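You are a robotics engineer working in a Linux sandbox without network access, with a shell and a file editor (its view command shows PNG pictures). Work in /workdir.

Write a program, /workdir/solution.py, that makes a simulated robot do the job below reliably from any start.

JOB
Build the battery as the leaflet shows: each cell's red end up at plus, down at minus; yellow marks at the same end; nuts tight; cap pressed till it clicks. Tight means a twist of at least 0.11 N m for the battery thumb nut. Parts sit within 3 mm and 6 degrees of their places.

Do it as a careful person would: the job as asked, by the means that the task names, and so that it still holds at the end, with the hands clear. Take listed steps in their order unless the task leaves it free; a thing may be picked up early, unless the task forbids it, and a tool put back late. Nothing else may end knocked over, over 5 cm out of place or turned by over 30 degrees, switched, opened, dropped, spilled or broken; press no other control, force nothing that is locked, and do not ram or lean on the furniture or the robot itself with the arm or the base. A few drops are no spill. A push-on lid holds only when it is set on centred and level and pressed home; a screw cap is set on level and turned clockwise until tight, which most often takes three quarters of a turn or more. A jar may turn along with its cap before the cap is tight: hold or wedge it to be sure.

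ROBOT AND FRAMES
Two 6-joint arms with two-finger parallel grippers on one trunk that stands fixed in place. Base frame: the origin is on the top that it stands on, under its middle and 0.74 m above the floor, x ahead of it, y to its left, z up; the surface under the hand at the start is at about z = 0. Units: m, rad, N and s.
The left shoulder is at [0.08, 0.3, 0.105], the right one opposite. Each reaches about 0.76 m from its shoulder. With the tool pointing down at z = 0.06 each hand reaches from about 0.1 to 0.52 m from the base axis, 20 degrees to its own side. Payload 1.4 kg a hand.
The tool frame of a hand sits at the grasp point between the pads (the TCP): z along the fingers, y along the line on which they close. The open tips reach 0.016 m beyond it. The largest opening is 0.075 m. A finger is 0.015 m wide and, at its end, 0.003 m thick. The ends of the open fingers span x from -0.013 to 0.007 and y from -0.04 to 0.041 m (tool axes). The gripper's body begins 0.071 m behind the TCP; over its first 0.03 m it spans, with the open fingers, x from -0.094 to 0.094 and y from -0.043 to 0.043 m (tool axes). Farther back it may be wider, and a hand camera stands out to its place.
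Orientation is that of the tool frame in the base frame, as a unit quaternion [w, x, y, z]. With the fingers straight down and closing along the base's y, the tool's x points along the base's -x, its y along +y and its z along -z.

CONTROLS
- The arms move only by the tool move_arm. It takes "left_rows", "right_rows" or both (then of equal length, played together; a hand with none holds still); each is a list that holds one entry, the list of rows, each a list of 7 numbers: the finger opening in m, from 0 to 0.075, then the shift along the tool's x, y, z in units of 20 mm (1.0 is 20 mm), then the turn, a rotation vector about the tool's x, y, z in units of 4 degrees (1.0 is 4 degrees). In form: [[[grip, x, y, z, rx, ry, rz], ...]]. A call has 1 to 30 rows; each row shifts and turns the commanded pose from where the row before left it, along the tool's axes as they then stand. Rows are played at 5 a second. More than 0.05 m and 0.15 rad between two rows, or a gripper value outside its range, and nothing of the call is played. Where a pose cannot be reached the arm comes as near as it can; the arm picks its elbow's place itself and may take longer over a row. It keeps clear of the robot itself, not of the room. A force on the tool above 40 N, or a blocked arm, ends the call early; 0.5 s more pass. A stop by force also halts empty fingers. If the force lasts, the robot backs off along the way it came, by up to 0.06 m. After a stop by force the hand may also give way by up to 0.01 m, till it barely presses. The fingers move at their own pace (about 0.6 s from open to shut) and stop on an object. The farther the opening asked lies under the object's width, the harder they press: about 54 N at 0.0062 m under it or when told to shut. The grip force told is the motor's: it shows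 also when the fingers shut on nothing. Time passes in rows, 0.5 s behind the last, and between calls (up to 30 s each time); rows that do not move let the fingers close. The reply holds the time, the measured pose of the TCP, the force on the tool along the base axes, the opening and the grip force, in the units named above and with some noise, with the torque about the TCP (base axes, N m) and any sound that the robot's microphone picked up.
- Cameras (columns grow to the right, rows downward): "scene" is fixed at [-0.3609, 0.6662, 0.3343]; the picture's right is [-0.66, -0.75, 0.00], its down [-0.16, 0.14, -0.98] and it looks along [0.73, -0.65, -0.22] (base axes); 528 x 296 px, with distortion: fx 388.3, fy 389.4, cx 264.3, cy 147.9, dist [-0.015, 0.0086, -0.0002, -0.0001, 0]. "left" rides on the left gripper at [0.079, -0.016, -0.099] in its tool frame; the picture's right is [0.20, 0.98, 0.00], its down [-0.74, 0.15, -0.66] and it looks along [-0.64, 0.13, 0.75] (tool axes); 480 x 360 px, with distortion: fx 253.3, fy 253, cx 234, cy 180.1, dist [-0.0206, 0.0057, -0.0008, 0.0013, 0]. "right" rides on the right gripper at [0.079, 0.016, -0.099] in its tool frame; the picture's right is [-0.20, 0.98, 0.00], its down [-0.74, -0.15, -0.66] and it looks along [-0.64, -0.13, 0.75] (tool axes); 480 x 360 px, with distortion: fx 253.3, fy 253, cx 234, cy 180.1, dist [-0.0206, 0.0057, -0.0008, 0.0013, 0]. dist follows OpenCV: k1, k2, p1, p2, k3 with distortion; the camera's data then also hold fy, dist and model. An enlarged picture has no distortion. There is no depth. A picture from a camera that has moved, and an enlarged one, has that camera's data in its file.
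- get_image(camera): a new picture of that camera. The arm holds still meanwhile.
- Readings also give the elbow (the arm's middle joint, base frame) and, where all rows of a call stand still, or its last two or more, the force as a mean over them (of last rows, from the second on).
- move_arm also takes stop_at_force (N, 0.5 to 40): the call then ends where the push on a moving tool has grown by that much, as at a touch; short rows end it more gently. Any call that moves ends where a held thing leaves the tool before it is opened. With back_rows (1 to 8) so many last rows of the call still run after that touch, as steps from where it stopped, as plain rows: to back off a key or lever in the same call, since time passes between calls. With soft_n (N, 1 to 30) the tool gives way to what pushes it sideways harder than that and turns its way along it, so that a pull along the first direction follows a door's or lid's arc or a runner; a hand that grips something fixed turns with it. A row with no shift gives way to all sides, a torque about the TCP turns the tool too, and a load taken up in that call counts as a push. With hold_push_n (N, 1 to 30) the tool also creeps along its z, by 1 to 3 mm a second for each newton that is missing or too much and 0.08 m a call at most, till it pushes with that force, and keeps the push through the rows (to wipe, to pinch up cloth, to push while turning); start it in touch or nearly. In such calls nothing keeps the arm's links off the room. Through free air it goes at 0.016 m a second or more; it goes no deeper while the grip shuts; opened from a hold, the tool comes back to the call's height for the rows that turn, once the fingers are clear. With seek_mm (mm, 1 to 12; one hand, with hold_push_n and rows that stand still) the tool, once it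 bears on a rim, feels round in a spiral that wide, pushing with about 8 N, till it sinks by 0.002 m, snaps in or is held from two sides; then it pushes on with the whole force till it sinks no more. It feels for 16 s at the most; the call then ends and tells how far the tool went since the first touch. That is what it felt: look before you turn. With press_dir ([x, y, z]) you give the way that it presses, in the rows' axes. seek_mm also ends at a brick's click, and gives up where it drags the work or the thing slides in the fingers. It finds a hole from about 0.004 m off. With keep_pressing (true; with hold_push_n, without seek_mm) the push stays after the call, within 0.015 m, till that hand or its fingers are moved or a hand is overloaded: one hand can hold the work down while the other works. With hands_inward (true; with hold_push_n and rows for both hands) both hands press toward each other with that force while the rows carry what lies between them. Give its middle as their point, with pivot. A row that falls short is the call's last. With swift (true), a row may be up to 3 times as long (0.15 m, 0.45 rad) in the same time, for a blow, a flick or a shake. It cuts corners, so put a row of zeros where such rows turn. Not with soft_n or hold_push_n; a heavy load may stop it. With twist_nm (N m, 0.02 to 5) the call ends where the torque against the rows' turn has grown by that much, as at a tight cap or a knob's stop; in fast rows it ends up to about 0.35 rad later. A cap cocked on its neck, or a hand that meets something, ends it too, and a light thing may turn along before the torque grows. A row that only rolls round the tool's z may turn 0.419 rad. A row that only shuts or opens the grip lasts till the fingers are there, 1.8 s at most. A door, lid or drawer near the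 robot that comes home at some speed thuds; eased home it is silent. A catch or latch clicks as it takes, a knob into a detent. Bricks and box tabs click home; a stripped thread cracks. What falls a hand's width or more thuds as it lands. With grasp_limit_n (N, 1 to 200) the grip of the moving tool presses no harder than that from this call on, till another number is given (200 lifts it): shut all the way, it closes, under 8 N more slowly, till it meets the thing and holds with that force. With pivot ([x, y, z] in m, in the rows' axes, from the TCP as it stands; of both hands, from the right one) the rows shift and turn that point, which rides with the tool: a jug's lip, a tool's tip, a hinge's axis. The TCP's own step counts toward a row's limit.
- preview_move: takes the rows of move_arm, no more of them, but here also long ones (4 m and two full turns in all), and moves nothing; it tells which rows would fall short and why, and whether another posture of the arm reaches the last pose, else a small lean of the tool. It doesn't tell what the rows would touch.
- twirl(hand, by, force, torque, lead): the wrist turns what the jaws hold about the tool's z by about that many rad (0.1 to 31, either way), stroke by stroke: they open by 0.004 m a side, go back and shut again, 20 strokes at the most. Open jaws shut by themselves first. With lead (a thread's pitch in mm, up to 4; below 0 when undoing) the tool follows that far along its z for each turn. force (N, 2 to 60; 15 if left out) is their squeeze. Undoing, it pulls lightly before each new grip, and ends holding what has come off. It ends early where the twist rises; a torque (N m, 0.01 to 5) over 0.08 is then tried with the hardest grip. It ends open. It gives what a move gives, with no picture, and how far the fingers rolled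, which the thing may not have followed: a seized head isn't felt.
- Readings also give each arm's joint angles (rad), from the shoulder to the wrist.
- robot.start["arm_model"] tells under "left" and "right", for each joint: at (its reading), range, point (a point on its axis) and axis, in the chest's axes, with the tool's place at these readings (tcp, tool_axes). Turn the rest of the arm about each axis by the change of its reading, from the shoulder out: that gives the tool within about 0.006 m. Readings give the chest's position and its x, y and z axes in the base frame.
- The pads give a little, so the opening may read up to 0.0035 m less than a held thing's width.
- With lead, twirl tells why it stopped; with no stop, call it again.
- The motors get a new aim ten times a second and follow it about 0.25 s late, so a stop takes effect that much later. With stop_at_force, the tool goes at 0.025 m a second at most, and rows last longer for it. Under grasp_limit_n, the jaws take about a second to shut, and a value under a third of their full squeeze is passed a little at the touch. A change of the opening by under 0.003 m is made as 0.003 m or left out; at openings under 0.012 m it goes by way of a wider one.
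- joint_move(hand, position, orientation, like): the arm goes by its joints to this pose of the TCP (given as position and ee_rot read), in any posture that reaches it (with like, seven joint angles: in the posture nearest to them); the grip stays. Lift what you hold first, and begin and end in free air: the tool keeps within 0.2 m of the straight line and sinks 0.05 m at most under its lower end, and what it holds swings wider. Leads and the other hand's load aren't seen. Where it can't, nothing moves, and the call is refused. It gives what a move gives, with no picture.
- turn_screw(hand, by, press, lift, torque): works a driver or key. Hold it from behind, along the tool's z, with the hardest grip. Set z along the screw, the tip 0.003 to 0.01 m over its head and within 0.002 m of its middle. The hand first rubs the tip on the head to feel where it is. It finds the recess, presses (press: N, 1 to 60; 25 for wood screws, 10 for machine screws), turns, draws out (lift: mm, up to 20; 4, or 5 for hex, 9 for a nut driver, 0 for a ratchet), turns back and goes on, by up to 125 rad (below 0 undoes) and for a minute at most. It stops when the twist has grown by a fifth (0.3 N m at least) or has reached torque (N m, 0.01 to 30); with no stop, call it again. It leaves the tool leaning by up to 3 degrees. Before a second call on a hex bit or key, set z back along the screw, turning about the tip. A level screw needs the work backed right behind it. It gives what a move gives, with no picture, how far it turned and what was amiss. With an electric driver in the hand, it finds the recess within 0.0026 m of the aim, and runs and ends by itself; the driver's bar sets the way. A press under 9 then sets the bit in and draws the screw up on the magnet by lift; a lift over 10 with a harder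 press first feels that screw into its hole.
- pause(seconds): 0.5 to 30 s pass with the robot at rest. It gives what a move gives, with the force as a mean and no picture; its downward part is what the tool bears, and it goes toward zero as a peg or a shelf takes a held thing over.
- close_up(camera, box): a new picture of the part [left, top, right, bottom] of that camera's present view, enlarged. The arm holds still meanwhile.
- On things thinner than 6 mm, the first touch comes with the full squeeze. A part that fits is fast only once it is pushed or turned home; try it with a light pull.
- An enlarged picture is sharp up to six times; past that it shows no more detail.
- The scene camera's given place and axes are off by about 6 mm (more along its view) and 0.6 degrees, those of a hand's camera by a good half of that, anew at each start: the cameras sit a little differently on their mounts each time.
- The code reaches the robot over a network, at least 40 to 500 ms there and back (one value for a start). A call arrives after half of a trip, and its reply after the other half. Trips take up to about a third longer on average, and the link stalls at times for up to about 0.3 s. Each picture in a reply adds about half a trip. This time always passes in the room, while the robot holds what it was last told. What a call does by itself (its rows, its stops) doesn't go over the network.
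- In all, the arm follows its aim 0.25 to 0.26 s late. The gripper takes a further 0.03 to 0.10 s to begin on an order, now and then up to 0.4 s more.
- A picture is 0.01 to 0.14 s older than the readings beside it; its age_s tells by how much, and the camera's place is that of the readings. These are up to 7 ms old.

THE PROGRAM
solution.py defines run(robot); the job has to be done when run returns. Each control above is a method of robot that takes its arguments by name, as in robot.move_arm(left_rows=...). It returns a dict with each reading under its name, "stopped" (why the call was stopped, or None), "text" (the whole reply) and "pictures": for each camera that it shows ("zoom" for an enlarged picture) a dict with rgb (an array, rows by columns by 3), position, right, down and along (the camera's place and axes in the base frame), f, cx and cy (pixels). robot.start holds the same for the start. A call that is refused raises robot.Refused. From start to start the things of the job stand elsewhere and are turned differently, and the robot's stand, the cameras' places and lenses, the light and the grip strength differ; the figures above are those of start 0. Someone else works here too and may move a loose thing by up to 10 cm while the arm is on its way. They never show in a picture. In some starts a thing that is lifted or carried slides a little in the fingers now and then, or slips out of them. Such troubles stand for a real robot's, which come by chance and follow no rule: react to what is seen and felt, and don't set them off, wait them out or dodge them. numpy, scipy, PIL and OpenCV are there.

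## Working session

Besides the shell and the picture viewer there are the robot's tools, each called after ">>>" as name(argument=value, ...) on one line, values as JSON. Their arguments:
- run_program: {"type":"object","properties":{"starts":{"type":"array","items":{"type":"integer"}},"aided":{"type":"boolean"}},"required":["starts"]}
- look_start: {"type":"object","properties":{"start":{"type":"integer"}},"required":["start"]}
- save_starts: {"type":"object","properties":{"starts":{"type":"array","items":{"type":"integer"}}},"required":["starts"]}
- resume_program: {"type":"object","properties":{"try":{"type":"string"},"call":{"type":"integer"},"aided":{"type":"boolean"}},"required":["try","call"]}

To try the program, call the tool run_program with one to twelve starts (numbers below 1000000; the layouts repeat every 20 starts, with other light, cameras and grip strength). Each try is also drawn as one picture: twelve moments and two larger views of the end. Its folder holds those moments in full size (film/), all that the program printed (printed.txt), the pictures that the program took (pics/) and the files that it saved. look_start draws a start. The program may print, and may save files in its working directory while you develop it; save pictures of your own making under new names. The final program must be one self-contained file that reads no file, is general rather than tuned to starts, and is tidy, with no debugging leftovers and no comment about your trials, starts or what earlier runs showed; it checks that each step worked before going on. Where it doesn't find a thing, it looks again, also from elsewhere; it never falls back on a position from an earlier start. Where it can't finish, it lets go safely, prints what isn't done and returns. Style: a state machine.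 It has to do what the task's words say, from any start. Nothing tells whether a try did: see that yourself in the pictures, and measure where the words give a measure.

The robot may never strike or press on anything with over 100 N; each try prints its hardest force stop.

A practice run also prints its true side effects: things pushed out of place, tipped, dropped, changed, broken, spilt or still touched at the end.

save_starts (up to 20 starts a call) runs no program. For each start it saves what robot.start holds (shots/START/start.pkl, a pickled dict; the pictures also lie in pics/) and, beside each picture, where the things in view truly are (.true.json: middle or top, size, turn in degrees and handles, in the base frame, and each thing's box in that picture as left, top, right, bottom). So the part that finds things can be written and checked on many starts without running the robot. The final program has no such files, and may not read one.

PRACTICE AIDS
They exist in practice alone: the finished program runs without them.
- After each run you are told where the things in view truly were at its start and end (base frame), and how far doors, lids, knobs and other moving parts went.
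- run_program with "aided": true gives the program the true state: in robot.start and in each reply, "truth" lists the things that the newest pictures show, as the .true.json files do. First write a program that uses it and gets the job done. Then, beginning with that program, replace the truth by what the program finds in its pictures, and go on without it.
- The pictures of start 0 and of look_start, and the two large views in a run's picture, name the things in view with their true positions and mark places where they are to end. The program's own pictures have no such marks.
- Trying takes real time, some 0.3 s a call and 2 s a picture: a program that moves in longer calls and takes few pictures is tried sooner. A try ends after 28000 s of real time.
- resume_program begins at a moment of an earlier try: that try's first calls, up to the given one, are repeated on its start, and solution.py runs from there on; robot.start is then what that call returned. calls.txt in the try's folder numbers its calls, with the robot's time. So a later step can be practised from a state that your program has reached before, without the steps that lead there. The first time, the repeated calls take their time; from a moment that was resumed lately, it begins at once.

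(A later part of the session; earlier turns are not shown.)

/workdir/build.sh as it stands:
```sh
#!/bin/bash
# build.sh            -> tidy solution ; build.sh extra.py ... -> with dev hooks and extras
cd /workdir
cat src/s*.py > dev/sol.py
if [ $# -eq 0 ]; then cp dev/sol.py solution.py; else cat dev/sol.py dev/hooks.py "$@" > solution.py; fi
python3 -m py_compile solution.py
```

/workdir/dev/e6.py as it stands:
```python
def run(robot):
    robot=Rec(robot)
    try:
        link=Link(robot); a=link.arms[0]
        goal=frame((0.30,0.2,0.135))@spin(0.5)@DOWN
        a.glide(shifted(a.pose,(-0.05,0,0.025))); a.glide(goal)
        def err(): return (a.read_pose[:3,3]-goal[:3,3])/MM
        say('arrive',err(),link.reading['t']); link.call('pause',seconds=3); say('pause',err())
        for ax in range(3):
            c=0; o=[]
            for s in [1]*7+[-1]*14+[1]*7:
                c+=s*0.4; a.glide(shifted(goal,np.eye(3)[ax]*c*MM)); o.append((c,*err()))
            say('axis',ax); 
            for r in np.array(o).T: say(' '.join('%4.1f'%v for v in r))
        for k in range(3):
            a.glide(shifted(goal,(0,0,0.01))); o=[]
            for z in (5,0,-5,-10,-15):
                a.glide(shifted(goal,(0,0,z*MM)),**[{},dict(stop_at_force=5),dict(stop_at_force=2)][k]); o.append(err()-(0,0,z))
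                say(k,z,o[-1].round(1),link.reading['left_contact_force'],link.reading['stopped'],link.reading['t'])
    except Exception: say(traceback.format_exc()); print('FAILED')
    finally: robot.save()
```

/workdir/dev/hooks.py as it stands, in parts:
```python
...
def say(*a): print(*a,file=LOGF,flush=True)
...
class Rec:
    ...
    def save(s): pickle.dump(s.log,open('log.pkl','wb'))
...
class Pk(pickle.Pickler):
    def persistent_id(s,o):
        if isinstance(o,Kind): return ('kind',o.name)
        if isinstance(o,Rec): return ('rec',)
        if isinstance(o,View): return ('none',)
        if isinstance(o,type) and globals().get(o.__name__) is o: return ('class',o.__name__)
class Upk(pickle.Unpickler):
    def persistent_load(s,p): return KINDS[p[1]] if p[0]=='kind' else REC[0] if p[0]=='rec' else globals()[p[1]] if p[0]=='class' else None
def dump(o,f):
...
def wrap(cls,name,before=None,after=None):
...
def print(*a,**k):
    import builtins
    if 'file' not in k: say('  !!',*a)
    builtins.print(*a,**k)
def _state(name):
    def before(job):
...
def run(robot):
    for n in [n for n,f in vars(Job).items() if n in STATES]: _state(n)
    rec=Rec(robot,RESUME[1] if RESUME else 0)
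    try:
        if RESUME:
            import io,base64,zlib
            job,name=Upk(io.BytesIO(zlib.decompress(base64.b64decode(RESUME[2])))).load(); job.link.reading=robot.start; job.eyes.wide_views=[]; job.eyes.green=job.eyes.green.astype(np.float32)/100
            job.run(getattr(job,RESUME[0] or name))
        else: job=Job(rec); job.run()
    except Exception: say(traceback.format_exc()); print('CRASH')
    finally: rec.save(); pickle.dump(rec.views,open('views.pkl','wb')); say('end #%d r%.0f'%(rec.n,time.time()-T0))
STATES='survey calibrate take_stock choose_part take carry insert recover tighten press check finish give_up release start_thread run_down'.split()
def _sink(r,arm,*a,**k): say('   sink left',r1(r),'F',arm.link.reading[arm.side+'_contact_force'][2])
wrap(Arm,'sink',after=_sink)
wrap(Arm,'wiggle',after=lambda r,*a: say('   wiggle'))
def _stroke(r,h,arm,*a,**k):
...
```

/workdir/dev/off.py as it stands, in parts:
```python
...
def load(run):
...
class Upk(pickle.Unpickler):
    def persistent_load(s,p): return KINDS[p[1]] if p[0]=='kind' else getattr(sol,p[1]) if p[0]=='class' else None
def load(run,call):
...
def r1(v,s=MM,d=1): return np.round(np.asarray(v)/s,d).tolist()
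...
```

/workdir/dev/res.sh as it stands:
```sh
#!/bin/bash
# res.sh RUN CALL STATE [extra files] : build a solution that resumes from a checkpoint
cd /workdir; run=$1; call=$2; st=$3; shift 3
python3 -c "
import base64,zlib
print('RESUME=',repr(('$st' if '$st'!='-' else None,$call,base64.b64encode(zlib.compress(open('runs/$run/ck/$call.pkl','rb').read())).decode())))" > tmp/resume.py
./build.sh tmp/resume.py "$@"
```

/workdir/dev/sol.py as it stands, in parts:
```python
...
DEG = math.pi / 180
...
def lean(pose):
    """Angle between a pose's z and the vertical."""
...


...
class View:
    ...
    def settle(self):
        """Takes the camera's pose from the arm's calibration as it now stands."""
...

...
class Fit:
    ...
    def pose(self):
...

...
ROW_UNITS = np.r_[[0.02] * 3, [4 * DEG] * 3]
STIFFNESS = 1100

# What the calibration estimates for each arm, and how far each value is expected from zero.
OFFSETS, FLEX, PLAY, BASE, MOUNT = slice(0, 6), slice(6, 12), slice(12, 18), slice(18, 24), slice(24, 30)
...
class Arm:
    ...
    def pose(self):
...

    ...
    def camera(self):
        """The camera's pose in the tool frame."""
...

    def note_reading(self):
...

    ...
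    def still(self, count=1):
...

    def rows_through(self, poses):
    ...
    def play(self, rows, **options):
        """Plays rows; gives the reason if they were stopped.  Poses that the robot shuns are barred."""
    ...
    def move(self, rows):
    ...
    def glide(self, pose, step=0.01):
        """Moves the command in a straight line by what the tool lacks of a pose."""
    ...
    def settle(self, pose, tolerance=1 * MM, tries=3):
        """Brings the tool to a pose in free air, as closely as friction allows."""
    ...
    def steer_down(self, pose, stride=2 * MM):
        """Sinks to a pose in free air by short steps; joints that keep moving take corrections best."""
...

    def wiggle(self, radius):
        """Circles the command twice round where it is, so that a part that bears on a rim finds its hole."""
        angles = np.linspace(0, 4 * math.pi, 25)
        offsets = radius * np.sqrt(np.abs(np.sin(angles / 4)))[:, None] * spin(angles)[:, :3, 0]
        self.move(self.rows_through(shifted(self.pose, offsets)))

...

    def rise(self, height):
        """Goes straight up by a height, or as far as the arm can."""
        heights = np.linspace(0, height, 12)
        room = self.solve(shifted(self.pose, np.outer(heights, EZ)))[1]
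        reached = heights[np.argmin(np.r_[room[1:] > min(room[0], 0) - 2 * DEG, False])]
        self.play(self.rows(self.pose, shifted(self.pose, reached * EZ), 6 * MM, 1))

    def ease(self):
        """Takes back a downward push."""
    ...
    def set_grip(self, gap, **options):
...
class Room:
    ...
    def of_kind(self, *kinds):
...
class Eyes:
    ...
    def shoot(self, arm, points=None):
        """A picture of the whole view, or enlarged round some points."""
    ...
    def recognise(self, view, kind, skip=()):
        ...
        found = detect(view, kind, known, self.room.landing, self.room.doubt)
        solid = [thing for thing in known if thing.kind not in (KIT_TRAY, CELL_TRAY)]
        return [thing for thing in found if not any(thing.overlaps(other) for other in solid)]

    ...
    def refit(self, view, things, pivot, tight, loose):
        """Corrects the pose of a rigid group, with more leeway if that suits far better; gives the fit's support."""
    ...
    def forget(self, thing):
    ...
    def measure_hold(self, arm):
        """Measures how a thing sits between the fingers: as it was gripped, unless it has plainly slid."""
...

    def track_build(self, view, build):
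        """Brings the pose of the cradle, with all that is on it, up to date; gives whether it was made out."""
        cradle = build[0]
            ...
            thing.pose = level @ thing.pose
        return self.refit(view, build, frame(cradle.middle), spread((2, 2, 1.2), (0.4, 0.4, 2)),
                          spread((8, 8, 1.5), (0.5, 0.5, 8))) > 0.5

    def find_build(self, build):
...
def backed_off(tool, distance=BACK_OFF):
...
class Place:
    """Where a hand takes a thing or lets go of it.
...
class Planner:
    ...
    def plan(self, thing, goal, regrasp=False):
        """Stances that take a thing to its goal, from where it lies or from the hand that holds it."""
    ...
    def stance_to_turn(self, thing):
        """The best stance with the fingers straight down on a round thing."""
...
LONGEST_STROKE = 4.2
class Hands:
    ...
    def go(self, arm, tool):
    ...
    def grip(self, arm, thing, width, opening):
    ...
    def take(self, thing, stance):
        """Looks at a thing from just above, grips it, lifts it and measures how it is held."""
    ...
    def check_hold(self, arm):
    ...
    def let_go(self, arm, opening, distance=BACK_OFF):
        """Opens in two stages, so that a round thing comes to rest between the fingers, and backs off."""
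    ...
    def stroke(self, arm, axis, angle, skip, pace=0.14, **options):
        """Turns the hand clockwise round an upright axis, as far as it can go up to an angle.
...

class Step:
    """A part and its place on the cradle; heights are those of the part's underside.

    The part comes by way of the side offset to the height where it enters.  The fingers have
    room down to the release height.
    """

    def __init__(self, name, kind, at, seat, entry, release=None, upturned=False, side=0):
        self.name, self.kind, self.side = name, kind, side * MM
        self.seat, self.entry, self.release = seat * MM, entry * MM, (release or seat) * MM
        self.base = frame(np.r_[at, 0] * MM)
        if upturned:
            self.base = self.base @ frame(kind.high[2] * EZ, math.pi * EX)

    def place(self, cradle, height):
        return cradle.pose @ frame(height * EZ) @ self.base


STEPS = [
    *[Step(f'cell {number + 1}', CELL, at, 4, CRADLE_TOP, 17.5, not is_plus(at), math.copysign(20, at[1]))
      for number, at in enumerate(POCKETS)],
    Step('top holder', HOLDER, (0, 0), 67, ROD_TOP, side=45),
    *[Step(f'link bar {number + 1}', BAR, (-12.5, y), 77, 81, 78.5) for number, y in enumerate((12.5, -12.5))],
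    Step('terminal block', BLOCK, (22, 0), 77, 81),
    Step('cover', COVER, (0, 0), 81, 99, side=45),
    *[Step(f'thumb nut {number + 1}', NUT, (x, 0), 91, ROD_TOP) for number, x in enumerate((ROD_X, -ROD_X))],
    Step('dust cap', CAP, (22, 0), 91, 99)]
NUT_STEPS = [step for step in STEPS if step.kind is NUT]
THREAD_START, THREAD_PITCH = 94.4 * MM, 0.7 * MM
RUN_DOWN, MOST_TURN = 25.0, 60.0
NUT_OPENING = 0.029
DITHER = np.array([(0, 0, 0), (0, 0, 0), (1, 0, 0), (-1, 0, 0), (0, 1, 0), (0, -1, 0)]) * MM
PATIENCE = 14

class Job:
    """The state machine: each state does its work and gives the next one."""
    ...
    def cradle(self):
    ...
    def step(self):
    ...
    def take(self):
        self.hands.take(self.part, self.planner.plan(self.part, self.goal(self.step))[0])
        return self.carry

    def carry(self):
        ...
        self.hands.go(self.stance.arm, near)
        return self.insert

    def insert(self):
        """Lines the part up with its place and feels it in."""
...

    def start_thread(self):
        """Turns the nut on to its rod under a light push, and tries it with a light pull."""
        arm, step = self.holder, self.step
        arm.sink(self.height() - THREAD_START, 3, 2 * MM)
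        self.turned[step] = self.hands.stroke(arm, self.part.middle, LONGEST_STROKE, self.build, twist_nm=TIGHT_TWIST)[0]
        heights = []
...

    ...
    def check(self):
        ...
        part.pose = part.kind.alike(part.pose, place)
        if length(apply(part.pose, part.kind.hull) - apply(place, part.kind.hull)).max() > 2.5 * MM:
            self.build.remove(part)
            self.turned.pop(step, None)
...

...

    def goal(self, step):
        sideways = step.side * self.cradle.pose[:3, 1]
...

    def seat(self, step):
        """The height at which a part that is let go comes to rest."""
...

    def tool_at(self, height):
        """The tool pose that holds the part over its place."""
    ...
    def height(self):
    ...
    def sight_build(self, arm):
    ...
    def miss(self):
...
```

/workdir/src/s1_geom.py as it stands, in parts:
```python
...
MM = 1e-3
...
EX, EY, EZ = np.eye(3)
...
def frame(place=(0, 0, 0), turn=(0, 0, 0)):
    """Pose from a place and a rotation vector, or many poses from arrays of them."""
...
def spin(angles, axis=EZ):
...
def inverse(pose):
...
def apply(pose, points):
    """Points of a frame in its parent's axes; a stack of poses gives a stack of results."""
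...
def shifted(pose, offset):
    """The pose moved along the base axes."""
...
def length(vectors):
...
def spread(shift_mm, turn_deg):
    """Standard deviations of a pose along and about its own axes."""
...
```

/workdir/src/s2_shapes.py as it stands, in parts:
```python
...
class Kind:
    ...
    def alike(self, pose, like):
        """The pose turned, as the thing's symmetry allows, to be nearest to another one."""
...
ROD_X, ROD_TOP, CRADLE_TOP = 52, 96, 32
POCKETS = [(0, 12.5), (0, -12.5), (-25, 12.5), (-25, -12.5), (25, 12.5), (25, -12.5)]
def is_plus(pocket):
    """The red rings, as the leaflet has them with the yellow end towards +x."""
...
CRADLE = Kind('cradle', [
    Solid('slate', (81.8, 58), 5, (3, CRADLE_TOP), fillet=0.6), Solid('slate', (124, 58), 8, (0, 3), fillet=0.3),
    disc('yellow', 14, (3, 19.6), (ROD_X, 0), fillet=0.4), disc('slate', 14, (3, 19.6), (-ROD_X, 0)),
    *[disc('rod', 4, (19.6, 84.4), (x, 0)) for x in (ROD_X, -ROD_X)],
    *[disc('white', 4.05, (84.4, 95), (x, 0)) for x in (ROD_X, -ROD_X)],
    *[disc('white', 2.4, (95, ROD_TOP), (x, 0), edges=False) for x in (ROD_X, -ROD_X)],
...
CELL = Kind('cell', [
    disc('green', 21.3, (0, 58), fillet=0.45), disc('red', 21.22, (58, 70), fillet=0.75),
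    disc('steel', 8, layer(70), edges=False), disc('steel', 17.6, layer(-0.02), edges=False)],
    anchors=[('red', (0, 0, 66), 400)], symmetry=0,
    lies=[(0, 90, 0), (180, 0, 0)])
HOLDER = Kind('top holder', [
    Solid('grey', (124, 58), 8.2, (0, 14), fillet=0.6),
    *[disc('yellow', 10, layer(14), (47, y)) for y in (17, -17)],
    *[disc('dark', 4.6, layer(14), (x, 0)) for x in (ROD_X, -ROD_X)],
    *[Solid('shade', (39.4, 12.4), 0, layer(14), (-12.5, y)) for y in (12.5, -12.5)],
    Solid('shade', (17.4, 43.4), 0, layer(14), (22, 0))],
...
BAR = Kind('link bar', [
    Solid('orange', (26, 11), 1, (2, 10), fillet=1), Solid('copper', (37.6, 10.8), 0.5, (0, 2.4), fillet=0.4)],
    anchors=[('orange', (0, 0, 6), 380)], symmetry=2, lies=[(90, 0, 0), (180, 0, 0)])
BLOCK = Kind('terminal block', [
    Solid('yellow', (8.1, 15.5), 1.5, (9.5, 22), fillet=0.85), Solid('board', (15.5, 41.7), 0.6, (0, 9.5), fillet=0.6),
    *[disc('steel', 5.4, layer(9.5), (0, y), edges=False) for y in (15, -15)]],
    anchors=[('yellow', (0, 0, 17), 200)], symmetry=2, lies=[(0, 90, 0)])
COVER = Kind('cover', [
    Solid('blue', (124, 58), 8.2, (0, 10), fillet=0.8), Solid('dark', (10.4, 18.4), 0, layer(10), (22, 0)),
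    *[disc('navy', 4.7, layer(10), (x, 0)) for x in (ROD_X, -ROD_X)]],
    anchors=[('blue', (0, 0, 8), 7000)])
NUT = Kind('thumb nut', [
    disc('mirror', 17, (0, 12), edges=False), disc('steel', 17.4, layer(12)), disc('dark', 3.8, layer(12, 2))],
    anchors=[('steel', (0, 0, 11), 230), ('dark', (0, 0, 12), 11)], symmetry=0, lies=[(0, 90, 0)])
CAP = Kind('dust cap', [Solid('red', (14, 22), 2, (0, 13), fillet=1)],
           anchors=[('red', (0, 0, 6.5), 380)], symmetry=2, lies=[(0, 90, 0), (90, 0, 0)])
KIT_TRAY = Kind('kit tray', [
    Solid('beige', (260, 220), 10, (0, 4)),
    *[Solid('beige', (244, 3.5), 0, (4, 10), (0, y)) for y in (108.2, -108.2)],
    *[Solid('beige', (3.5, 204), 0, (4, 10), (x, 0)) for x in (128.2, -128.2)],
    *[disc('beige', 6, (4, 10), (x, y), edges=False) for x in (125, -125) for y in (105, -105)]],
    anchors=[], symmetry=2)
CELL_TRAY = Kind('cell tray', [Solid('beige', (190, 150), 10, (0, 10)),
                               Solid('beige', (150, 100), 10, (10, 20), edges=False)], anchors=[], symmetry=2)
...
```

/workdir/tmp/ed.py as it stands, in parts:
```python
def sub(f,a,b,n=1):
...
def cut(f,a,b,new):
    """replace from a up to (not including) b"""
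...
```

View /workdir/tmp/a.png

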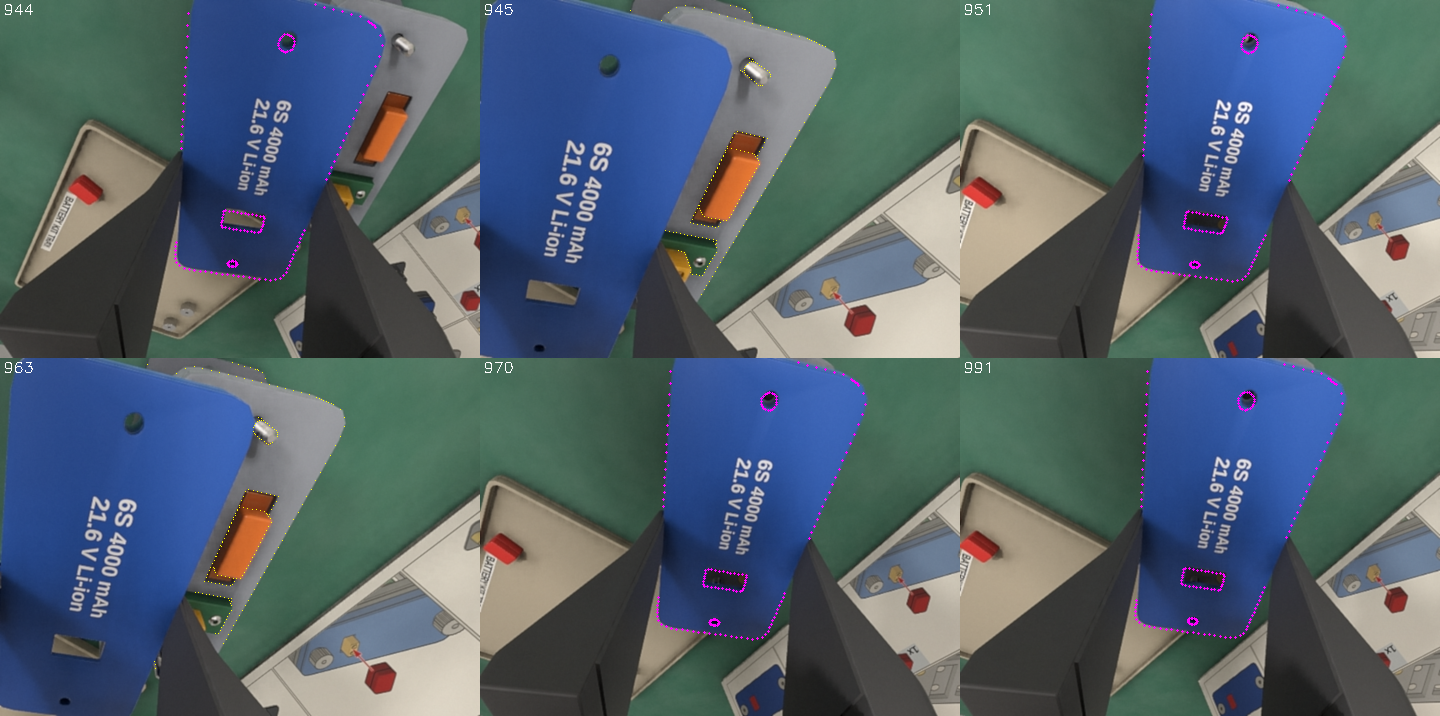

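```bash
cd /workdir && cat tmp/ed.py; cat > tmp/p1.py <<'E'
import sys; sys.path.insert(0,'/workdir/dev')
from off import *
job=load('023_start0',1276)
print([(t.kind.name,r1(t.middle),round(lean(t.pose)/DEG)) for t in job.room.things if t.kind in (NUT,CAP,KIT_TRAY,CRADLE)])
print(job.step.name,[ (a.side,len(a.barred)) for a in job.arms])
nut=[t for t in job.room.of_kind(NUT) if t not in job.build][0]
P=job.planner; goal=job.goal(job.step); print(r1(goal.pose[:3,3]))
orig=P.rate; stats={}
def rate(arm,thing,place,tools,width,least):
    r=orig(arm,thing,place,tools,width,least); k=(arm.side,'goal' if place is goal else 'first' if place.pose is nut.pose else 'relay'); stats.setdefault(k,[]).append(r[0]); return r
P.rate=rate
t=time.time()
try: w=P.plan(nut,goal); print([(s.arm.side,r1(s.place.pose[:2,3])) for s in w])
except Setback as e: print(e)
print(time.time()-t,{k:(len(v),round(min(v),1)) for k,v in stats.items()})
E
python3 tmp/p1.py
```

```text
def sub(f,a,b,n=1):
    f='/workdir/src/'+[x for x in __import__('os').listdir('/workdir/src') if x.startswith(f)][0]
    s=open(f).read(); assert s.count(a)>=1,(f,a); open(f,'w').write(s.replace(a,b) if n==0 else s.replace(a,b,n))
def cut(f,a,b,new):
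    """replace from a up to (not including) b"""
    f='/workdir/src/'+[x for x in __import__('os').listdir('/workdir/src') if x.startswith(f)][0]
    s=open(f).read(); i=s.index(a); j=s.index(b,i+1) if b else len(s); open(f,'w').write(s[:i]+new+s[j:])
[('cradle', [307.1, 116.9, 47.1], 0), ('kit tray', [297.6, -128.7, 5.4], 0), ('thumb nut', [327.3, 68.8, 96.9], 0), ('thumb nut', [211.7, 375.3, 13.1], 89), ('dust cap', [208.4, -59.8, 9.2], 1)]
thumb nut 2 [('left', 0), ('right', 0)]
[286.9, 164.6, 90.3]
no way was found to bring the thumb nut to its place
2.7226269245147705 {('left', 'first'): (32, inf), ('left', 'relay'): (80, np.float64(0.4)), ('left', 'goal'): (4, np.float64(0.4)), ('right', 'relay'): (8, inf)}
```

```bash
cd /workdir && cat > tmp/e1.py <<'E'
import sys; sys.path.insert(0,'/workdir/tmp')
from ed import *
cut('s4',"    def wiggle(self","    def rise(self",'''    def feel_round(self, reach):
        """Slides a part that bears on a rim round in a widening spiral; gives whether it has found its hole."""
        start, offset = self.pose, np.zeros(3)
        for radius in np.arange(1.5 * MM, reach, SPIRAL_PITCH):
            turns = np.linspace(0, 1, 21)[1:]
            ring = (radius + SPIRAL_PITCH * turns)[:, None] * spin(2 * math.pi * turns)[:, :3, 0]
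            for arc in np.split(ring, 2):
                self.move(self.rows_through(shifted(start, np.r_[[offset], arc])))
                offset, moved = arc[-1], self.pose[:3, 3] - start[:3, 3]
                if moved[2] < -0.9 * MM:
                    self.glide(shifted(self.pose, (moved - offset) * (1, 1, 0)))
                    return True
        self.glide(shifted(self.pose, -offset))
        return False

    def sink(self, depth, force, beyond=0.0, reach=0.0):
        """Sinks by a depth and a little beyond, or till it presses with a force; gives the depth left.

        Where it is held up early, it feels round as far as the reach.
        """
        goal, spare, searches = self.pose[2, 3] - depth, force / STIFFNESS, 3 if reach else 0
        while depth + beyond > 0.5 * MM:
            if spare > 0.8 * MM:
                stride = min(depth + beyond + 0.3 * MM, spare, 0.008)
                self.glide(shifted(self.pose, -stride * EZ), 2.5 * MM)
                spare -= stride
            elif searches and depth > 1.1 * MM:
                searches = searches - 1 if self.feel_round(reach) else 0
            else:
                break
            spare += depth - (self.pose[2, 3] - goal)
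            depth = self.pose[2, 3] - goal
        return depth

''')
sub('s4',"STIFFNESS = 1100\n","STIFFNESS = 1100\nSPIRAL_PITCH = 0.8 * MM\n")
sub('s5',"""        solid = [thing for thing in known if thing.kind not in (KIT_TRAY, CELL_TRAY)]
""","""        solid = [thing for thing in known if thing.kind is not (CELL_TRAY if kind is CELL else KIT_TRAY)]
""")
sub('s5',"""        return self.refit(view, build, frame(cradle.middle), spread((2, 2, 1.2), (0.4, 0.4, 2)),
                          spread((8, 8, 1.5), (0.5, 0.5, 8))) > 0.5
""","""        height, tilt = (0.15, 0.1) if view.arm.held and view.arm.held.kind in (HOLDER, COVER) else (0.8, 0.4)
        return self.refit(view, build, frame(cradle.middle), spread((2, 2, height), (tilt, tilt, 2)),
                          spread((8, 8, height), (tilt, tilt, 8))) > 0.5
""")
sub('s5',"""    def track_build(""","""    def gauge_hold(self, arm, drop):
        \"\"\"Moves a held thing along the line of sight to where a touch has shown it to be, lower by a drop.\"\"\"
        sight = arm.held.middle - apply(arm.pose, arm.camera[:3, 3])
        arm.hold = arm.first_hold = inverse(arm.pose) @ shifted(arm.held.pose, -sight * drop / sight[2])
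        arm.note_reading()

    def track_build(""")
cut('s8',"class Step:","NUT_STEPS =",'''class Step:
    """A part and its place on the cradle; heights are those of the part's underside.

    The part comes by way of a spot aside of its place to the height where it enters.  A small part
    is first rested on a ledge there.  The fingers have room down to the release height.
    """

    def __init__(self, name, kind, at, seat, entry, aside, ledge=0, release=None, upturned=False):
        self.name, self.kind, self.aside, self.ledge = name, kind, np.r_[aside, 0] * MM, ledge * MM
        self.seat, self.entry, self.release = seat * MM, entry * MM, (release or seat) * MM
        self.base = frame(np.r_[at, 0] * MM)
        if upturned:
            self.base = self.base @ frame(kind.high[2] * EZ, math.pi * EX)

    def place(self, cradle, height):
        return cradle.pose @ frame(height * EZ) @ self.base


STEPS = [
    *[Step(f'cell {number + 1}', CELL, (x, y), 4, CRADLE_TOP, (0, 1.6 * y), release=17.5, upturned=not is_plus((x, y)))
      for number, (x, y) in enumerate(POCKETS)],
    Step('top holder', HOLDER, (0, 0), 67, ROD_TOP, (0, 45)),
    *[Step(f'link bar {number + 1}', BAR, (-12.5, y), 77, 81, (0, 0.75 * y), ledge=81, release=78.5)
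      for number, y in enumerate((12.5, -12.5))],
    Step('terminal block', BLOCK, (22, 0), 77, 81, (13, 0), ledge=81),
    Step('cover', COVER, (0, 0), 81, 99, (0, 45)),
    *[Step(f'thumb nut {number + 1}', NUT, (x, 0), 91, ROD_TOP, (aside, 0), ledge=91)
      for number, (x, aside) in enumerate(((ROD_X, -55), (-ROD_X, 25)))],
    Step('dust cap', CAP, (22, 0), 91, 99, (-25, 0), ledge=91)]
''')
cut('s8',"        return self.insert\n","    def start_thread",'''        self.hands.check_hold(self.holder)
        self.sight_build(self.holder)
        return self.gauge if self.step.ledge else self.insert

    def gauge(self):
        """Rests a small part on the build, since a picture alone leaves its distance in doubt."""
        arm, step, aside = self.holder, self.step, self.aside(self.step)
        arm.settle(shifted(self.tool_at(step.ledge + 10 * MM), aside), 2 * MM, 2)
        arm.glide(shifted(self.tool_at(step.ledge + 4 * MM), aside))
        arm.sink(self.height() - step.ledge, 4, beyond=6 * MM)
        self.sight_build(arm)
        self.eyes.measure_hold(arm)
        self.eyes.gauge_hold(arm, self.height() - step.ledge)
        arm.ease()
        arm.settle(shifted(self.tool_at(step.entry + 9 * MM), aside), 3 * MM, 2)
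        return self.insert

    def insert(self):
        """Lines the part up with its place and feels it in."""
        arm, step = self.holder, self.step
        arm.settle(self.tool_at(step.entry + 9 * MM), 1.5 * MM)
        if step.kind is NUT:
            self.hands.stroke(arm, self.part.middle, -LONGEST_STROKE, self.build)
        arm.steer_down(self.tool_at(step.entry + 4 * MM))
        if step.kind not in (HOLDER, COVER):
            self.sight_build(arm)
        arm.steer_down(self.tool_at(step.entry + 0.5 * MM) @ frame(DITHER[self.misses % len(DITHER)]), 1.2 * MM)
        depth, beyond = {CELL: (step.release, 0), NUT: (THREAD_START, 2 * MM)}.get(step.kind, (step.seat, 3 * MM))
        if arm.sink(self.height() - depth, 4, beyond, SEARCH_REACH) > 2 * MM:
            self.miss()
        return {NUT: self.start_thread, CAP: self.press}.get(step.kind, self.release)

''')
sub('s8',"        arm.sink(self.height() - THREAD_START, 3, 2 * MM)\n","")
sub('s8',"NUT_OPENING = 0.029\n","NUT_OPENING = 0.029\nSEARCH_REACH = 5.5 * MM\n")
cut('s8',"    def goal(self, step):","    def seat(self",'''    def aside(self, step):
        """From a part's place to the spot that it comes by; a plate comes from the side of the nearer arm."""
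        aside = self.cradle.pose[:3, :3] @ step.aside
        if step.kind in (HOLDER, COVER):
            aside *= np.sign(aside @ min((arm.foot - self.cradle.middle for arm in self.arms), key=length))
        return aside

    def goal(self, step):
        rise = (step.entry - step.release) * EZ
        offsets = rise + 3 * MM * EZ, rise + 10 * MM * EZ + self.aside(step)
        return Place(step.place(self.cradle, step.release), 0, offsets, 8 * DEG, (2.5 * MM,))

''')
sub('s8',"""        self.hands.take(self.part, self.planner.plan(self.part, self.goal(self.step))[0])
""","""        try:
            way = self.planner.plan(self.part, self.goal(self.step))
        except Setback:
            self.eyes.forget(self.part)
            raise
        self.hands.take(self.part, way[0])
""")
sub('s8',"""        if length(apply(part.pose, part.kind.hull) - apply(place, part.kind.hull)).max() > 2.5 * MM:
""","""        strays = length(apply(part.pose, part.kind.hull) - apply(place, part.kind.hull)).max()
        if strays > 2.5 * MM or part.kind in (BAR, BLOCK) and lean(inverse(place) @ part.pose) > 3.5 * DEG:
""")
E
python3 tmp/e1.py && python3 - <<'E'
s=open('/workdir/dev/hooks.py').read()
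s=s.replace("wrap(Arm,'wiggle',after=lambda r,*a: say('   wiggle'))","""def _fr0(arm,*a):
    SP[:]=[arm,arm.pose,[]]
def _fr1(r,arm,*a):
    say('   spiral',r,len(SP[2])-1,SP[2][:-1] if SPV else SP[2][-2]); SP[0]=None
SP=[None]*3; SPV=1
wrap(Arm,'feel_round',_fr0,_fr1)
wrap(Arm,'move',after=lambda r,arm,*a: SP[0] is arm and SP[2].append(r1(arm.pose[:3,3]-SP[1][:3,3])+[arm.link.reading[arm.side+'_contact_force'][2]]))
wrap(Eyes,'gauge_hold',before=lambda e,arm,d: say('   gauge',r1(d),'F',arm.link.reading[arm.side+'_contact_force'][2]))""")
s=s.replace("start_thread run_down'","start_thread run_down gauge'")
s=s.replace("""    builtins.print(*a,**k)
""","""    if 'file' in k or not str(a[0]).startswith('Setback') or LOUD: builtins.print(*a,**k)
    else:
        SB.append(a[0])
        if len(SB)>=STOP[0] and len(set(SB[-STOP[0]:]))==1: builtins.print('ABORT',a[0]); raise Abort
class Abort(BaseException): pass
LOUD=0; SB=[]; STOP=[5]
""")
s=s.replace("    except Exception: say(","    except Abort: pass\n    except Exception: say(")
s=s.replace("    finally: rec.save();","    finally: __import__('builtins').print(len(SB),'setbacks'); rec.save();")
open('/workdir/dev/hooks.py','w').write(s)
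E
grep -n "def lean" -A4 src/s1_geom.py; cat > dev/x2.py <<'E'
def _fix(job):
    for t in job.room.of_kind(NUT):
        if t not in job.build and lean(t.pose)>1: job.room.things.remove(t)
wrap(Job,'run',before=lambda job,*a: _fix(job))
E
dev/res.sh 022_start0 604 - dev/x2.py
```

```text
95:def lean(pose):
96-    """Angle between a pose's z and the vertical."""
97-    return math.acos(np.clip(pose[2, 2], -1, 1))
98-
99-
```

```bash
cd /workdir && python3 - <<'E'
s=open('/workdir/dev/hooks.py').read()
s=s.replace("        if isinstance(o,Rec): return ('rec',)\n","        if isinstance(o,Rec): return ('rec',)\n        if isinstance(o,Step): return ('step',STEPS.index(o))\n")
s=s.replace("else REC[0] if p[0]=='rec'","else STEPS[p[1]] if p[0]=='step' else REC[0] if p[0]=='rec'")
open('/workdir/dev/hooks.py','w').write(s)
s=open('/workdir/dev/off.py').read()
s=s.replace("else getattr(sol,p[1]) if p[0]=='class'","else STEPS[p[1]] if p[0]=='step' else getattr(sol,p[1]) if p[0]=='class'")
open('/workdir/dev/off.py','w').write(s)
E
dev/res.sh 022_start0 604 - dev/x2.py
```

```text
(no output)
```

>>> resume_program(try="022_start0", call=604, aided=true)

```text
start 0: the program ran to its end; ended at 1941 s after 730 calls; force stops 0; side effects: none; picture: runs/024_start0/film.png
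truly, at the start (base frame, m): round cell middle [0.218, 0.432, 0.039], turned 145.0 degrees; round cell middle [0.281, 0.441, 0.039], turned -111.0 degrees; round cell middle [0.256, 0.359, 0.039], turned -85.0 degrees; round cell middle [0.316, 0.364, 0.039], turned -85.0 degrees; round cell middle [0.275, 0.324, 0.039], turned 21.0 degrees; round cell middle [0.369, 0.241, 0.035], turned -107.0 degrees; link bar middle [0.122, -0.119, 0.005], turned -138.0 degrees; link bar middle [0.183, -0.02, 0.005], turned -99.0 degrees; top holder middle [0.272, -0.08, 0.011], turned -90.0 degrees; terminal block middle [0.322, -0.178, 0.015], turned -90.0 degrees; battery cover middle [0.362, -0.08, 0.009], turned -90.0 degrees; battery thumb nut middle [0.38, -0.178, 0.01], turned -90.0 degrees; battery thumb nut middle [0.38, -0.226, 0.01], turned -90.0 degrees; dust cap middle [0.216, -0.063, 0.011], turned 70.0 degrees; cell tray middle [0.278, 0.361, 0.01], turned -85.0 degrees; battery kit tray middle [0.304, -0.13, 0.005], turned -90.0 degrees
truly, at the end (base frame, m): cell cradle middle [0.337, 0.245, 0.048], turned 8.0 degrees; round cell middle [0.364, 0.236, 0.039], turned -48.0 degrees; round cell middle [0.36, 0.261, 0.039], turned 58.0 degrees; round cell middle [0.314, 0.23, 0.039], turned -17.0 degrees; round cell middle [0.311, 0.254, 0.039], turned 144.0 degrees; round cell middle [0.335, 0.258, 0.039], turned -43.0 degrees; link bar middle [0.323, 0.255, 0.081], turned 8.0 degrees; top holder middle [0.337, 0.245, 0.074], turned 8.0 degrees; terminal block middle [0.359, 0.248, 0.088], turned 8.0 degrees; battery cover middle [0.337, 0.245, 0.086], turned 7.0 degrees; battery thumb nut middle [0.389, 0.252, 0.097], turned -82.0 degrees; battery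 thumb nut middle [0.286, 0.238, 0.096], turned 174.0 degrees; dust cap middle [0.216, -0.067, 0.011], turned 71.0 degrees; cell tray middle [0.281, 0.384, 0.01], turned -85.0 degrees; battery kit tray middle [0.305, -0.133, 0.005], turned -89.0 degrees; battery leaflet middle [0.563, 0.082, 0.133], turned -84.0 degrees
ABORT Setback: the cradle was not found again.
9 setbacks
```

```bash
cd /workdir && grep -v "refit\|  hold\| hold \|plan" runs/024_start0/dev.txt | cut -c1-330 | grep -v "^take\|^carry\|^release\|^check\|^insert\|^gauge" | head -120; python3 dev/tr.py 024_start0 cradle | head -30
```

```text
   sink left 0.8 F 4.0
   gauge 0.9 F 4.0
   spiral True 10 [[-0.7, -0.3, 0.1, 1.8], [-0.1, 0.5, 0.1, 1.1], [-1.1, -0.1, 0.2, 1.9], [0.0, 0.6, 0.1, 3.6], [-1.1, -0.2, 0.0, 3.0], [0.4, 0.6, 0.1, 2.9], [-2.7, 0.3, 0.3, 1.7], [1.6, -0.3, -0.4, 0.9], [-1.8, -1.9, -0.2, 0.2], [1.8, -1.5, -2.7, 0.6]]
   sink left 0.9 F 3.2
choose_part #657 t862 r56 terminal block
   sink left 0.8 F 3.9
   sink left 0.3 F 3.5
   gauge 0.4 F 3.5
   sink left -0.7 F 4.0
choose_part #725 t942 r106 cover
   sink left -0.0 F 3.0
   spiral True 1 [[-0.9, -0.1, -3.6, -0.7]]
   spiral True 1 [[-0.6, -0.9, -2.8, -0.2]]
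   spiral True 1 [[-0.4, 0.2, -1.6, 1.8]]
   sink left -0.6 F 0.9
choose_part #795 t1033 r161 thumb nut 1
   stock [('cradle', 308.7, 119.5, 47.5, 0.77), ('tray', 297.6, -128.7, 5.4, 0.0), ('tray', 271.9, 362.7, 10.0, 0.0), ('holder', 308.7, 119.3, 73.5, 0.85), ('cover', 308.7, 119.2, 85.5, 0.81), ('block', 318.3, 99.4, 87.3, 0.85), ('nut', 373.5, -225.2, 10.1, 0.95), ('cell', 330.9, 102.6, 38.3, 0.92), ('cell', 286.6, 136.6, 38.6, 
   sink left -0.4 F 2.9
   sink left -0.1 F 5.3
   gauge 0.2 F 5.3
   sink left 0.8 F 3.8
start_thread #890 t1160 r243 
   stroke 4.19 T 0.09 
choose_part #902 t1176 r263 thumb nut 2
run_down #902 t1176 r263 
   stroke 4.19 T 0.08 
   stroke 4.19 T 0.08 
   stroke 4.19 T 0.0 
   stroke 4.19 T 0.08 
   stroke 4.04 T 0.15 
choose_part #955 t1289 r342 thumb nut 2
   sink left -0.4 F 3.3
   sink left -0.5 F 4.0
   gauge -0.0 F 4.0
   sink left 1.0 F 5.0
start_thread #1022 t1382 r404 
   stroke 4.2 T 0.1 
choose_part #1034 t1397 r426 dust cap
run_down #1034 t1397 r426 
   stroke 4.19 T 0.09 
   stroke 4.19 T 0.08 
   stroke 4.18 T 0.07 
   stroke 4.19 T 0.12 
   stroke 4.04 T 0.07 
choose_part #1084 t1507 r513 dust cap
tighten #1084 t1507 r513 
   stroke 4.19 T 0.05 
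   stroke 4.19 T 0.11 
   stroke 4.19 T 0.07 
   stroke 4.19 T 0.17 
  !! Setback: the fingers missed the thumb nut.
recover #1138 t1646 r658 
choose_part #1138 t1646 r658 dust cap
tighten #1138 t1646 r658 
   stroke 4.17 T 0.17 
  !! Setback: the cradle is no longer where it was.
recover #1153 t1684 r703 
  !! Setback: the cradle was not found again.
recover #1178 t1715 r722 
choose_part #1189 t1736 r733 dust cap
tighten #1189 t1736 r733 
   #1197 move_arm {'twist_nm': 0.18} {'stopped': 'stopped in row 6 (left hand): the torque grew by the amount asked; the commanded pose is now the measured one', 'stopped in row 6 (left hand)': 'the torque grew by the amount asked; the commanded pose is now the measured one'}
   stroke 0.28 T -0.06 stopped in row 6 (left hand): the torque grew by the amount 
choose_part #1201 t1753 r743 dust cap
tighten #1201 t1753 r743 
   stroke 4.13 T 0.13 
  !! Setback: the cradle is no longer where it was.
recover #1216 t1789 r779 
  !! Setback: the cradle was not found again.
recover #1240 t1820 r799 
  !! Setback: the cradle was not found again.
recover #1264 t1852 r818 
  !! Setback: the cradle was not found again.
recover #1287 t1879 r836 
  !! Setback: the cradle was not found again.
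recover #1310 t1908 r856 
  !! Setback: the cradle was not found again.
end #1334 r876
#604 cell cradle [0.316, 0.117, 0.048] -64.0 0 
#894 cell cradle [0.317, 0.117, 0.048] -64.0 0 
#896 cell cradle [0.317, 0.117, 0.048] -65.0 0 
#917 cell cradle [0.317, 0.116, 0.048] -65.0 0 
#926 cell cradle [0.316, 0.115, 0.048] -66.0 0 
#959 cell cradle [0.317, 0.115, 0.048] -66.0 0 
#1047 cell cradle [0.315, 0.115, 0.048] -67.0 0 
#1057 cell cradle [0.315, 0.116, 0.048] -68.0 0 
#1065 cell cradle [0.315, 0.116, 0.048] -67.0 0 
#1088 cell cradle [0.314, 0.117, 0.048] -70.0 0 
#1099 cell cradle [0.315, 0.117, 0.048] -70.0 0 
#1130 cell cradle [0.303, 0.107, 0.048] -98.0 0 
#1142 cell cradle [0.311, 0.106, 0.048] -101.0 0 
#1153 cell cradle [0.351, 0.215, 0.048] 47.0 0 
#1205 cell cradle [0.351, 0.215, 0.048] 46.0 0 
#1216 cell cradle [0.337, 0.245, 0.048] 8.0 0 
```

```bash
cd /workdir && python3 dev/tr.py 024_start0 nut 1084 1260 | cut -c1-200 | head -24; cat > dev/x3.py <<'E'
def exp(self):
    rec=REC[0]
    def tell(arm,tag):
        self.eyes.shoot(arm,apply(self.cradle.pose,CRADLE.corners))
        say('   EXP',tag,[(t['name'][-6:],*t['centre'],t['yaw'],t['tilt']) for t in rec.truth if t['name'] in('cell cradle','battery thumb nut')])
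    for step,plan in ((NUT_STEPS[1],[[4.2],[4.2],[4.2],[.5]*8]),(NUT_STEPS[0],[[.25]*16,[.25]*16])):
        nut=self.build[STEPS.index(step)+1]
        stance=self.planner.stance_to_turn(nut); arm,hold=stance.arm,inverse(stance.tool)@nut.pose
        arm.set_grip(NUT_OPENING); self.hands.go(arm,backed_off(stance.tool,0.02))
        for parts in plan:
            self.hands.stroke(arm,nut.middle,-LONGEST_STROKE,self.build); self.sight_build(arm)
            nut.pose=step.place(self.cradle,self.seat(step))
            arm.settle(NUT.alike(nut.pose,arm.pose@hold)@inverse(hold),0.8*MM)
            self.hands.grip(arm,nut,stance.width,NUT_OPENING)
            if len(parts)>1:
                arm.play(arm.still(8),hold_push_n=18,keep_pressing=False); say('   EXP push',arm.link.reading['left_contact_force'],arm.link.reading['text'][:200])
                arm.play(arm.still(3)); say('   EXP after',arm.link.reading['left_contact_force'])
                arm.sink(30*MM,20); say('   EXP sunk',arm.link.reading['left_contact_force'])
            done=False
            for k,a in enumerate(parts):
                angle,stopped=self.hands.stroke(arm,apply(arm.pose,hold[:3,3]),a,self.build,0.14 if a>1 else .06)
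                arm.play(arm.still(3)); rd=arm.link.reading
                self.turned[step]+=angle; say('   EXP turn %.2f total %.2f'%(angle,self.turned[step]),'T',rd['left_torque'],'F',rd['left_contact_force'],rd.get('sound') or '')
                if k%4==3 or a>1: tell(arm,'')
                if abs(rd['left_torque'][2])>(.3 if step is NUT_STEPS[1] else 1.2): done=True; tell(arm,'done'); break
            arm.ease(); arm.set_grip(NUT_OPENING)
            if done: break
        self.hands.let_go(arm,NUT_OPENING,0.02)
Job.exp=exp
E
dev/res.sh 024_start0 1084 exp dev/x3.py; python3 - <<'E'
# old checkpoint keys -> STEPS (already persistent)
E
```

```text
#1088 battery thumb nut [0.333, 0.068, 0.098] 42.0 0 
#1088 battery thumb nut [0.296, 0.165, 0.098] -57.0 0 
#1099 battery thumb nut [0.297, 0.165, 0.097] 73.0 0 
#1110 battery thumb nut [0.332, 0.068, 0.098] 41.0 0 
#1110 battery thumb nut [0.297, 0.166, 0.097] -164.0 0 
#1120 battery thumb nut [0.297, 0.166, 0.096] -46.0 0 
#1130 battery thumb nut [0.295, 0.056, 0.098] 14.0 0 
#1130 battery thumb nut [0.31, 0.159, 0.096] 76.0 0 
#1142 battery thumb nut [0.301, 0.055, 0.098] 11.0 0 
#1142 battery thumb nut [0.321, 0.157, 0.096] 72.0 0 
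#1153 battery thumb nut [0.386, 0.253, 0.098] 158.0 0 
#1153 battery thumb nut [0.315, 0.177, 0.096] -146.0 0 
#1205 battery thumb nut [0.387, 0.252, 0.098] 157.0 0 
#1205 battery thumb nut [0.314, 0.178, 0.096] -148.0 0 
#1216 battery thumb nut [0.389, 0.252, 0.097] -82.0 0 
#1216 battery thumb nut [0.286, 0.238, 0.096] 174.0 0 
```

>>> resume_program(try="024_start0", call=480, aided=true)

```text
start 0: the program ran to its end; ended at 835 s after 128 calls; force stops 0; side effects: none; picture: runs/025_start0/film.png
truly, at the start (base frame, m): round cell middle [0.218, 0.432, 0.039], turned 145.0 degrees; round cell middle [0.281, 0.441, 0.039], turned -111.0 degrees; round cell middle [0.256, 0.359, 0.039], turned -85.0 degrees; round cell middle [0.316, 0.364, 0.039], turned -85.0 degrees; round cell middle [0.275, 0.324, 0.039], turned 21.0 degrees; round cell middle [0.369, 0.241, 0.035], turned -107.0 degrees; link bar middle [0.122, -0.119, 0.005], turned -138.0 degrees; link bar middle [0.183, -0.02, 0.005], turned -99.0 degrees; top holder middle [0.272, -0.08, 0.011], turned -90.0 degrees; terminal block middle [0.322, -0.178, 0.015], turned -90.0 degrees; battery cover middle [0.362, -0.08, 0.009], turned -90.0 degrees; battery thumb nut middle [0.38, -0.178, 0.01], turned -90.0 degrees; battery thumb nut middle [0.38, -0.226, 0.01], turned -90.0 degrees; dust cap middle [0.216, -0.063, 0.011], turned 70.0 degrees; cell tray middle [0.278, 0.361, 0.01], turned -85.0 degrees; battery kit tray middle [0.304, -0.13, 0.005], turned -90.0 degrees
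truly, at the end (base frame, m): cell cradle middle [0.316, 0.117, 0.048], turned -63.0 degrees; round cell middle [0.218, 0.432, 0.039], turned 145.0 degrees; round cell middle [0.316, 0.145, 0.039], turned 72.0 degrees; round cell middle [0.305, 0.111, 0.039], turned -165.0 degrees; round cell middle [0.327, 0.123, 0.039], turned -114.0 degrees; link bar middle [0.122, -0.119, 0.005], turned -138.0 degrees; link bar middle [0.183, -0.02, 0.005], turned -99.0 degrees; top holder middle [0.272, -0.08, 0.011], turned -90.0 degrees; terminal block middle [0.322, -0.178, 0.015], turned -90.0 degrees; battery cover middle [0.362, -0.08, 0.009], turned -90.0 degrees; battery thumb nut middle [0.38, -0.178, 0.01], turned -90.0 degrees; battery thumb nut middle [0.38, -0.226, 0.01], turned -90.0 degrees; dust cap middle [0.216, -0.063, 0.011], turned 70.0 degrees; battery kit tray middle [0.304, -0.13, 0.005], turned -90.0 degrees; cell tray middle [0.278, 0.361, 0.01], turned -85.0 degrees; battery leaflet middle [0.563, 0.082, 0.133], turned -84.0 degrees
ABORT Setback: the cradle was not found again.
6 setbacks
```

>>> resume_program(try="024_start0", call=1084, aided=true)

```text
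start 0: the program ran to its end; ended at 1786 s after 184 calls; force stops 0; side effects: none; picture: runs/026_start0/film.png
truly, at the start (base frame, m): round cell middle [0.218, 0.432, 0.039], turned 145.0 degrees; round cell middle [0.281, 0.441, 0.039], turned -111.0 degrees; round cell middle [0.256, 0.359, 0.039], turned -85.0 degrees; round cell middle [0.316, 0.364, 0.039], turned -85.0 degrees; round cell middle [0.275, 0.324, 0.039], turned 21.0 degrees; round cell middle [0.369, 0.241, 0.035], turned -107.0 degrees; link bar middle [0.122, -0.119, 0.005], turned -138.0 degrees; link bar middle [0.183, -0.02, 0.005], turned -99.0 degrees; top holder middle [0.272, -0.08, 0.011], turned -90.0 degrees; terminal block middle [0.322, -0.178, 0.015], turned -90.0 degrees; battery cover middle [0.362, -0.08, 0.009], turned -90.0 degrees; battery thumb nut middle [0.38, -0.178, 0.01], turned -90.0 degrees; battery thumb nut middle [0.38, -0.226, 0.01], turned -90.0 degrees; dust cap middle [0.216, -0.063, 0.011], turned 70.0 degrees; cell tray middle [0.278, 0.361, 0.01], turned -85.0 degrees; battery kit tray middle [0.304, -0.13, 0.005], turned -90.0 degrees
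truly, at the end (base frame, m): cell cradle middle [0.317, 0.113, 0.048], turned -80.0 degrees; round cell middle [0.309, 0.086, 0.039], turned -136.0 degrees; round cell middle [0.334, 0.09, 0.039], turned -31.0 degrees; round cell middle [0.325, 0.139, 0.039], turned 56.0 degrees; round cell middle [0.329, 0.115, 0.039], turned -130.0 degrees; link bar middle [0.328, 0.127, 0.081], turned -80.0 degrees; top holder middle [0.317, 0.113, 0.074], turned -80.0 degrees; terminal block middle [0.321, 0.092, 0.088], turned -81.0 degrees; battery cover middle [0.317, 0.113, 0.086], turned -80.0 degrees; battery thumb nut middle [0.326, 0.061, 0.097], turned -63.0 degrees; battery thumb nut middle [0.308, 0.164, 0.096], turned 90.0 degrees; dust cap middle [0.216, -0.067, 0.011], turned 71.0 degrees; battery kit tray middle [0.305, -0.133, 0.005], turned -89.0 degrees; battery leaflet middle [0.563, 0.082, 0.133], turned -84.0 degrees; cell tray middle [0.278, 0.361, 0.01], turned -85.0 degrees
0 setbacks
```

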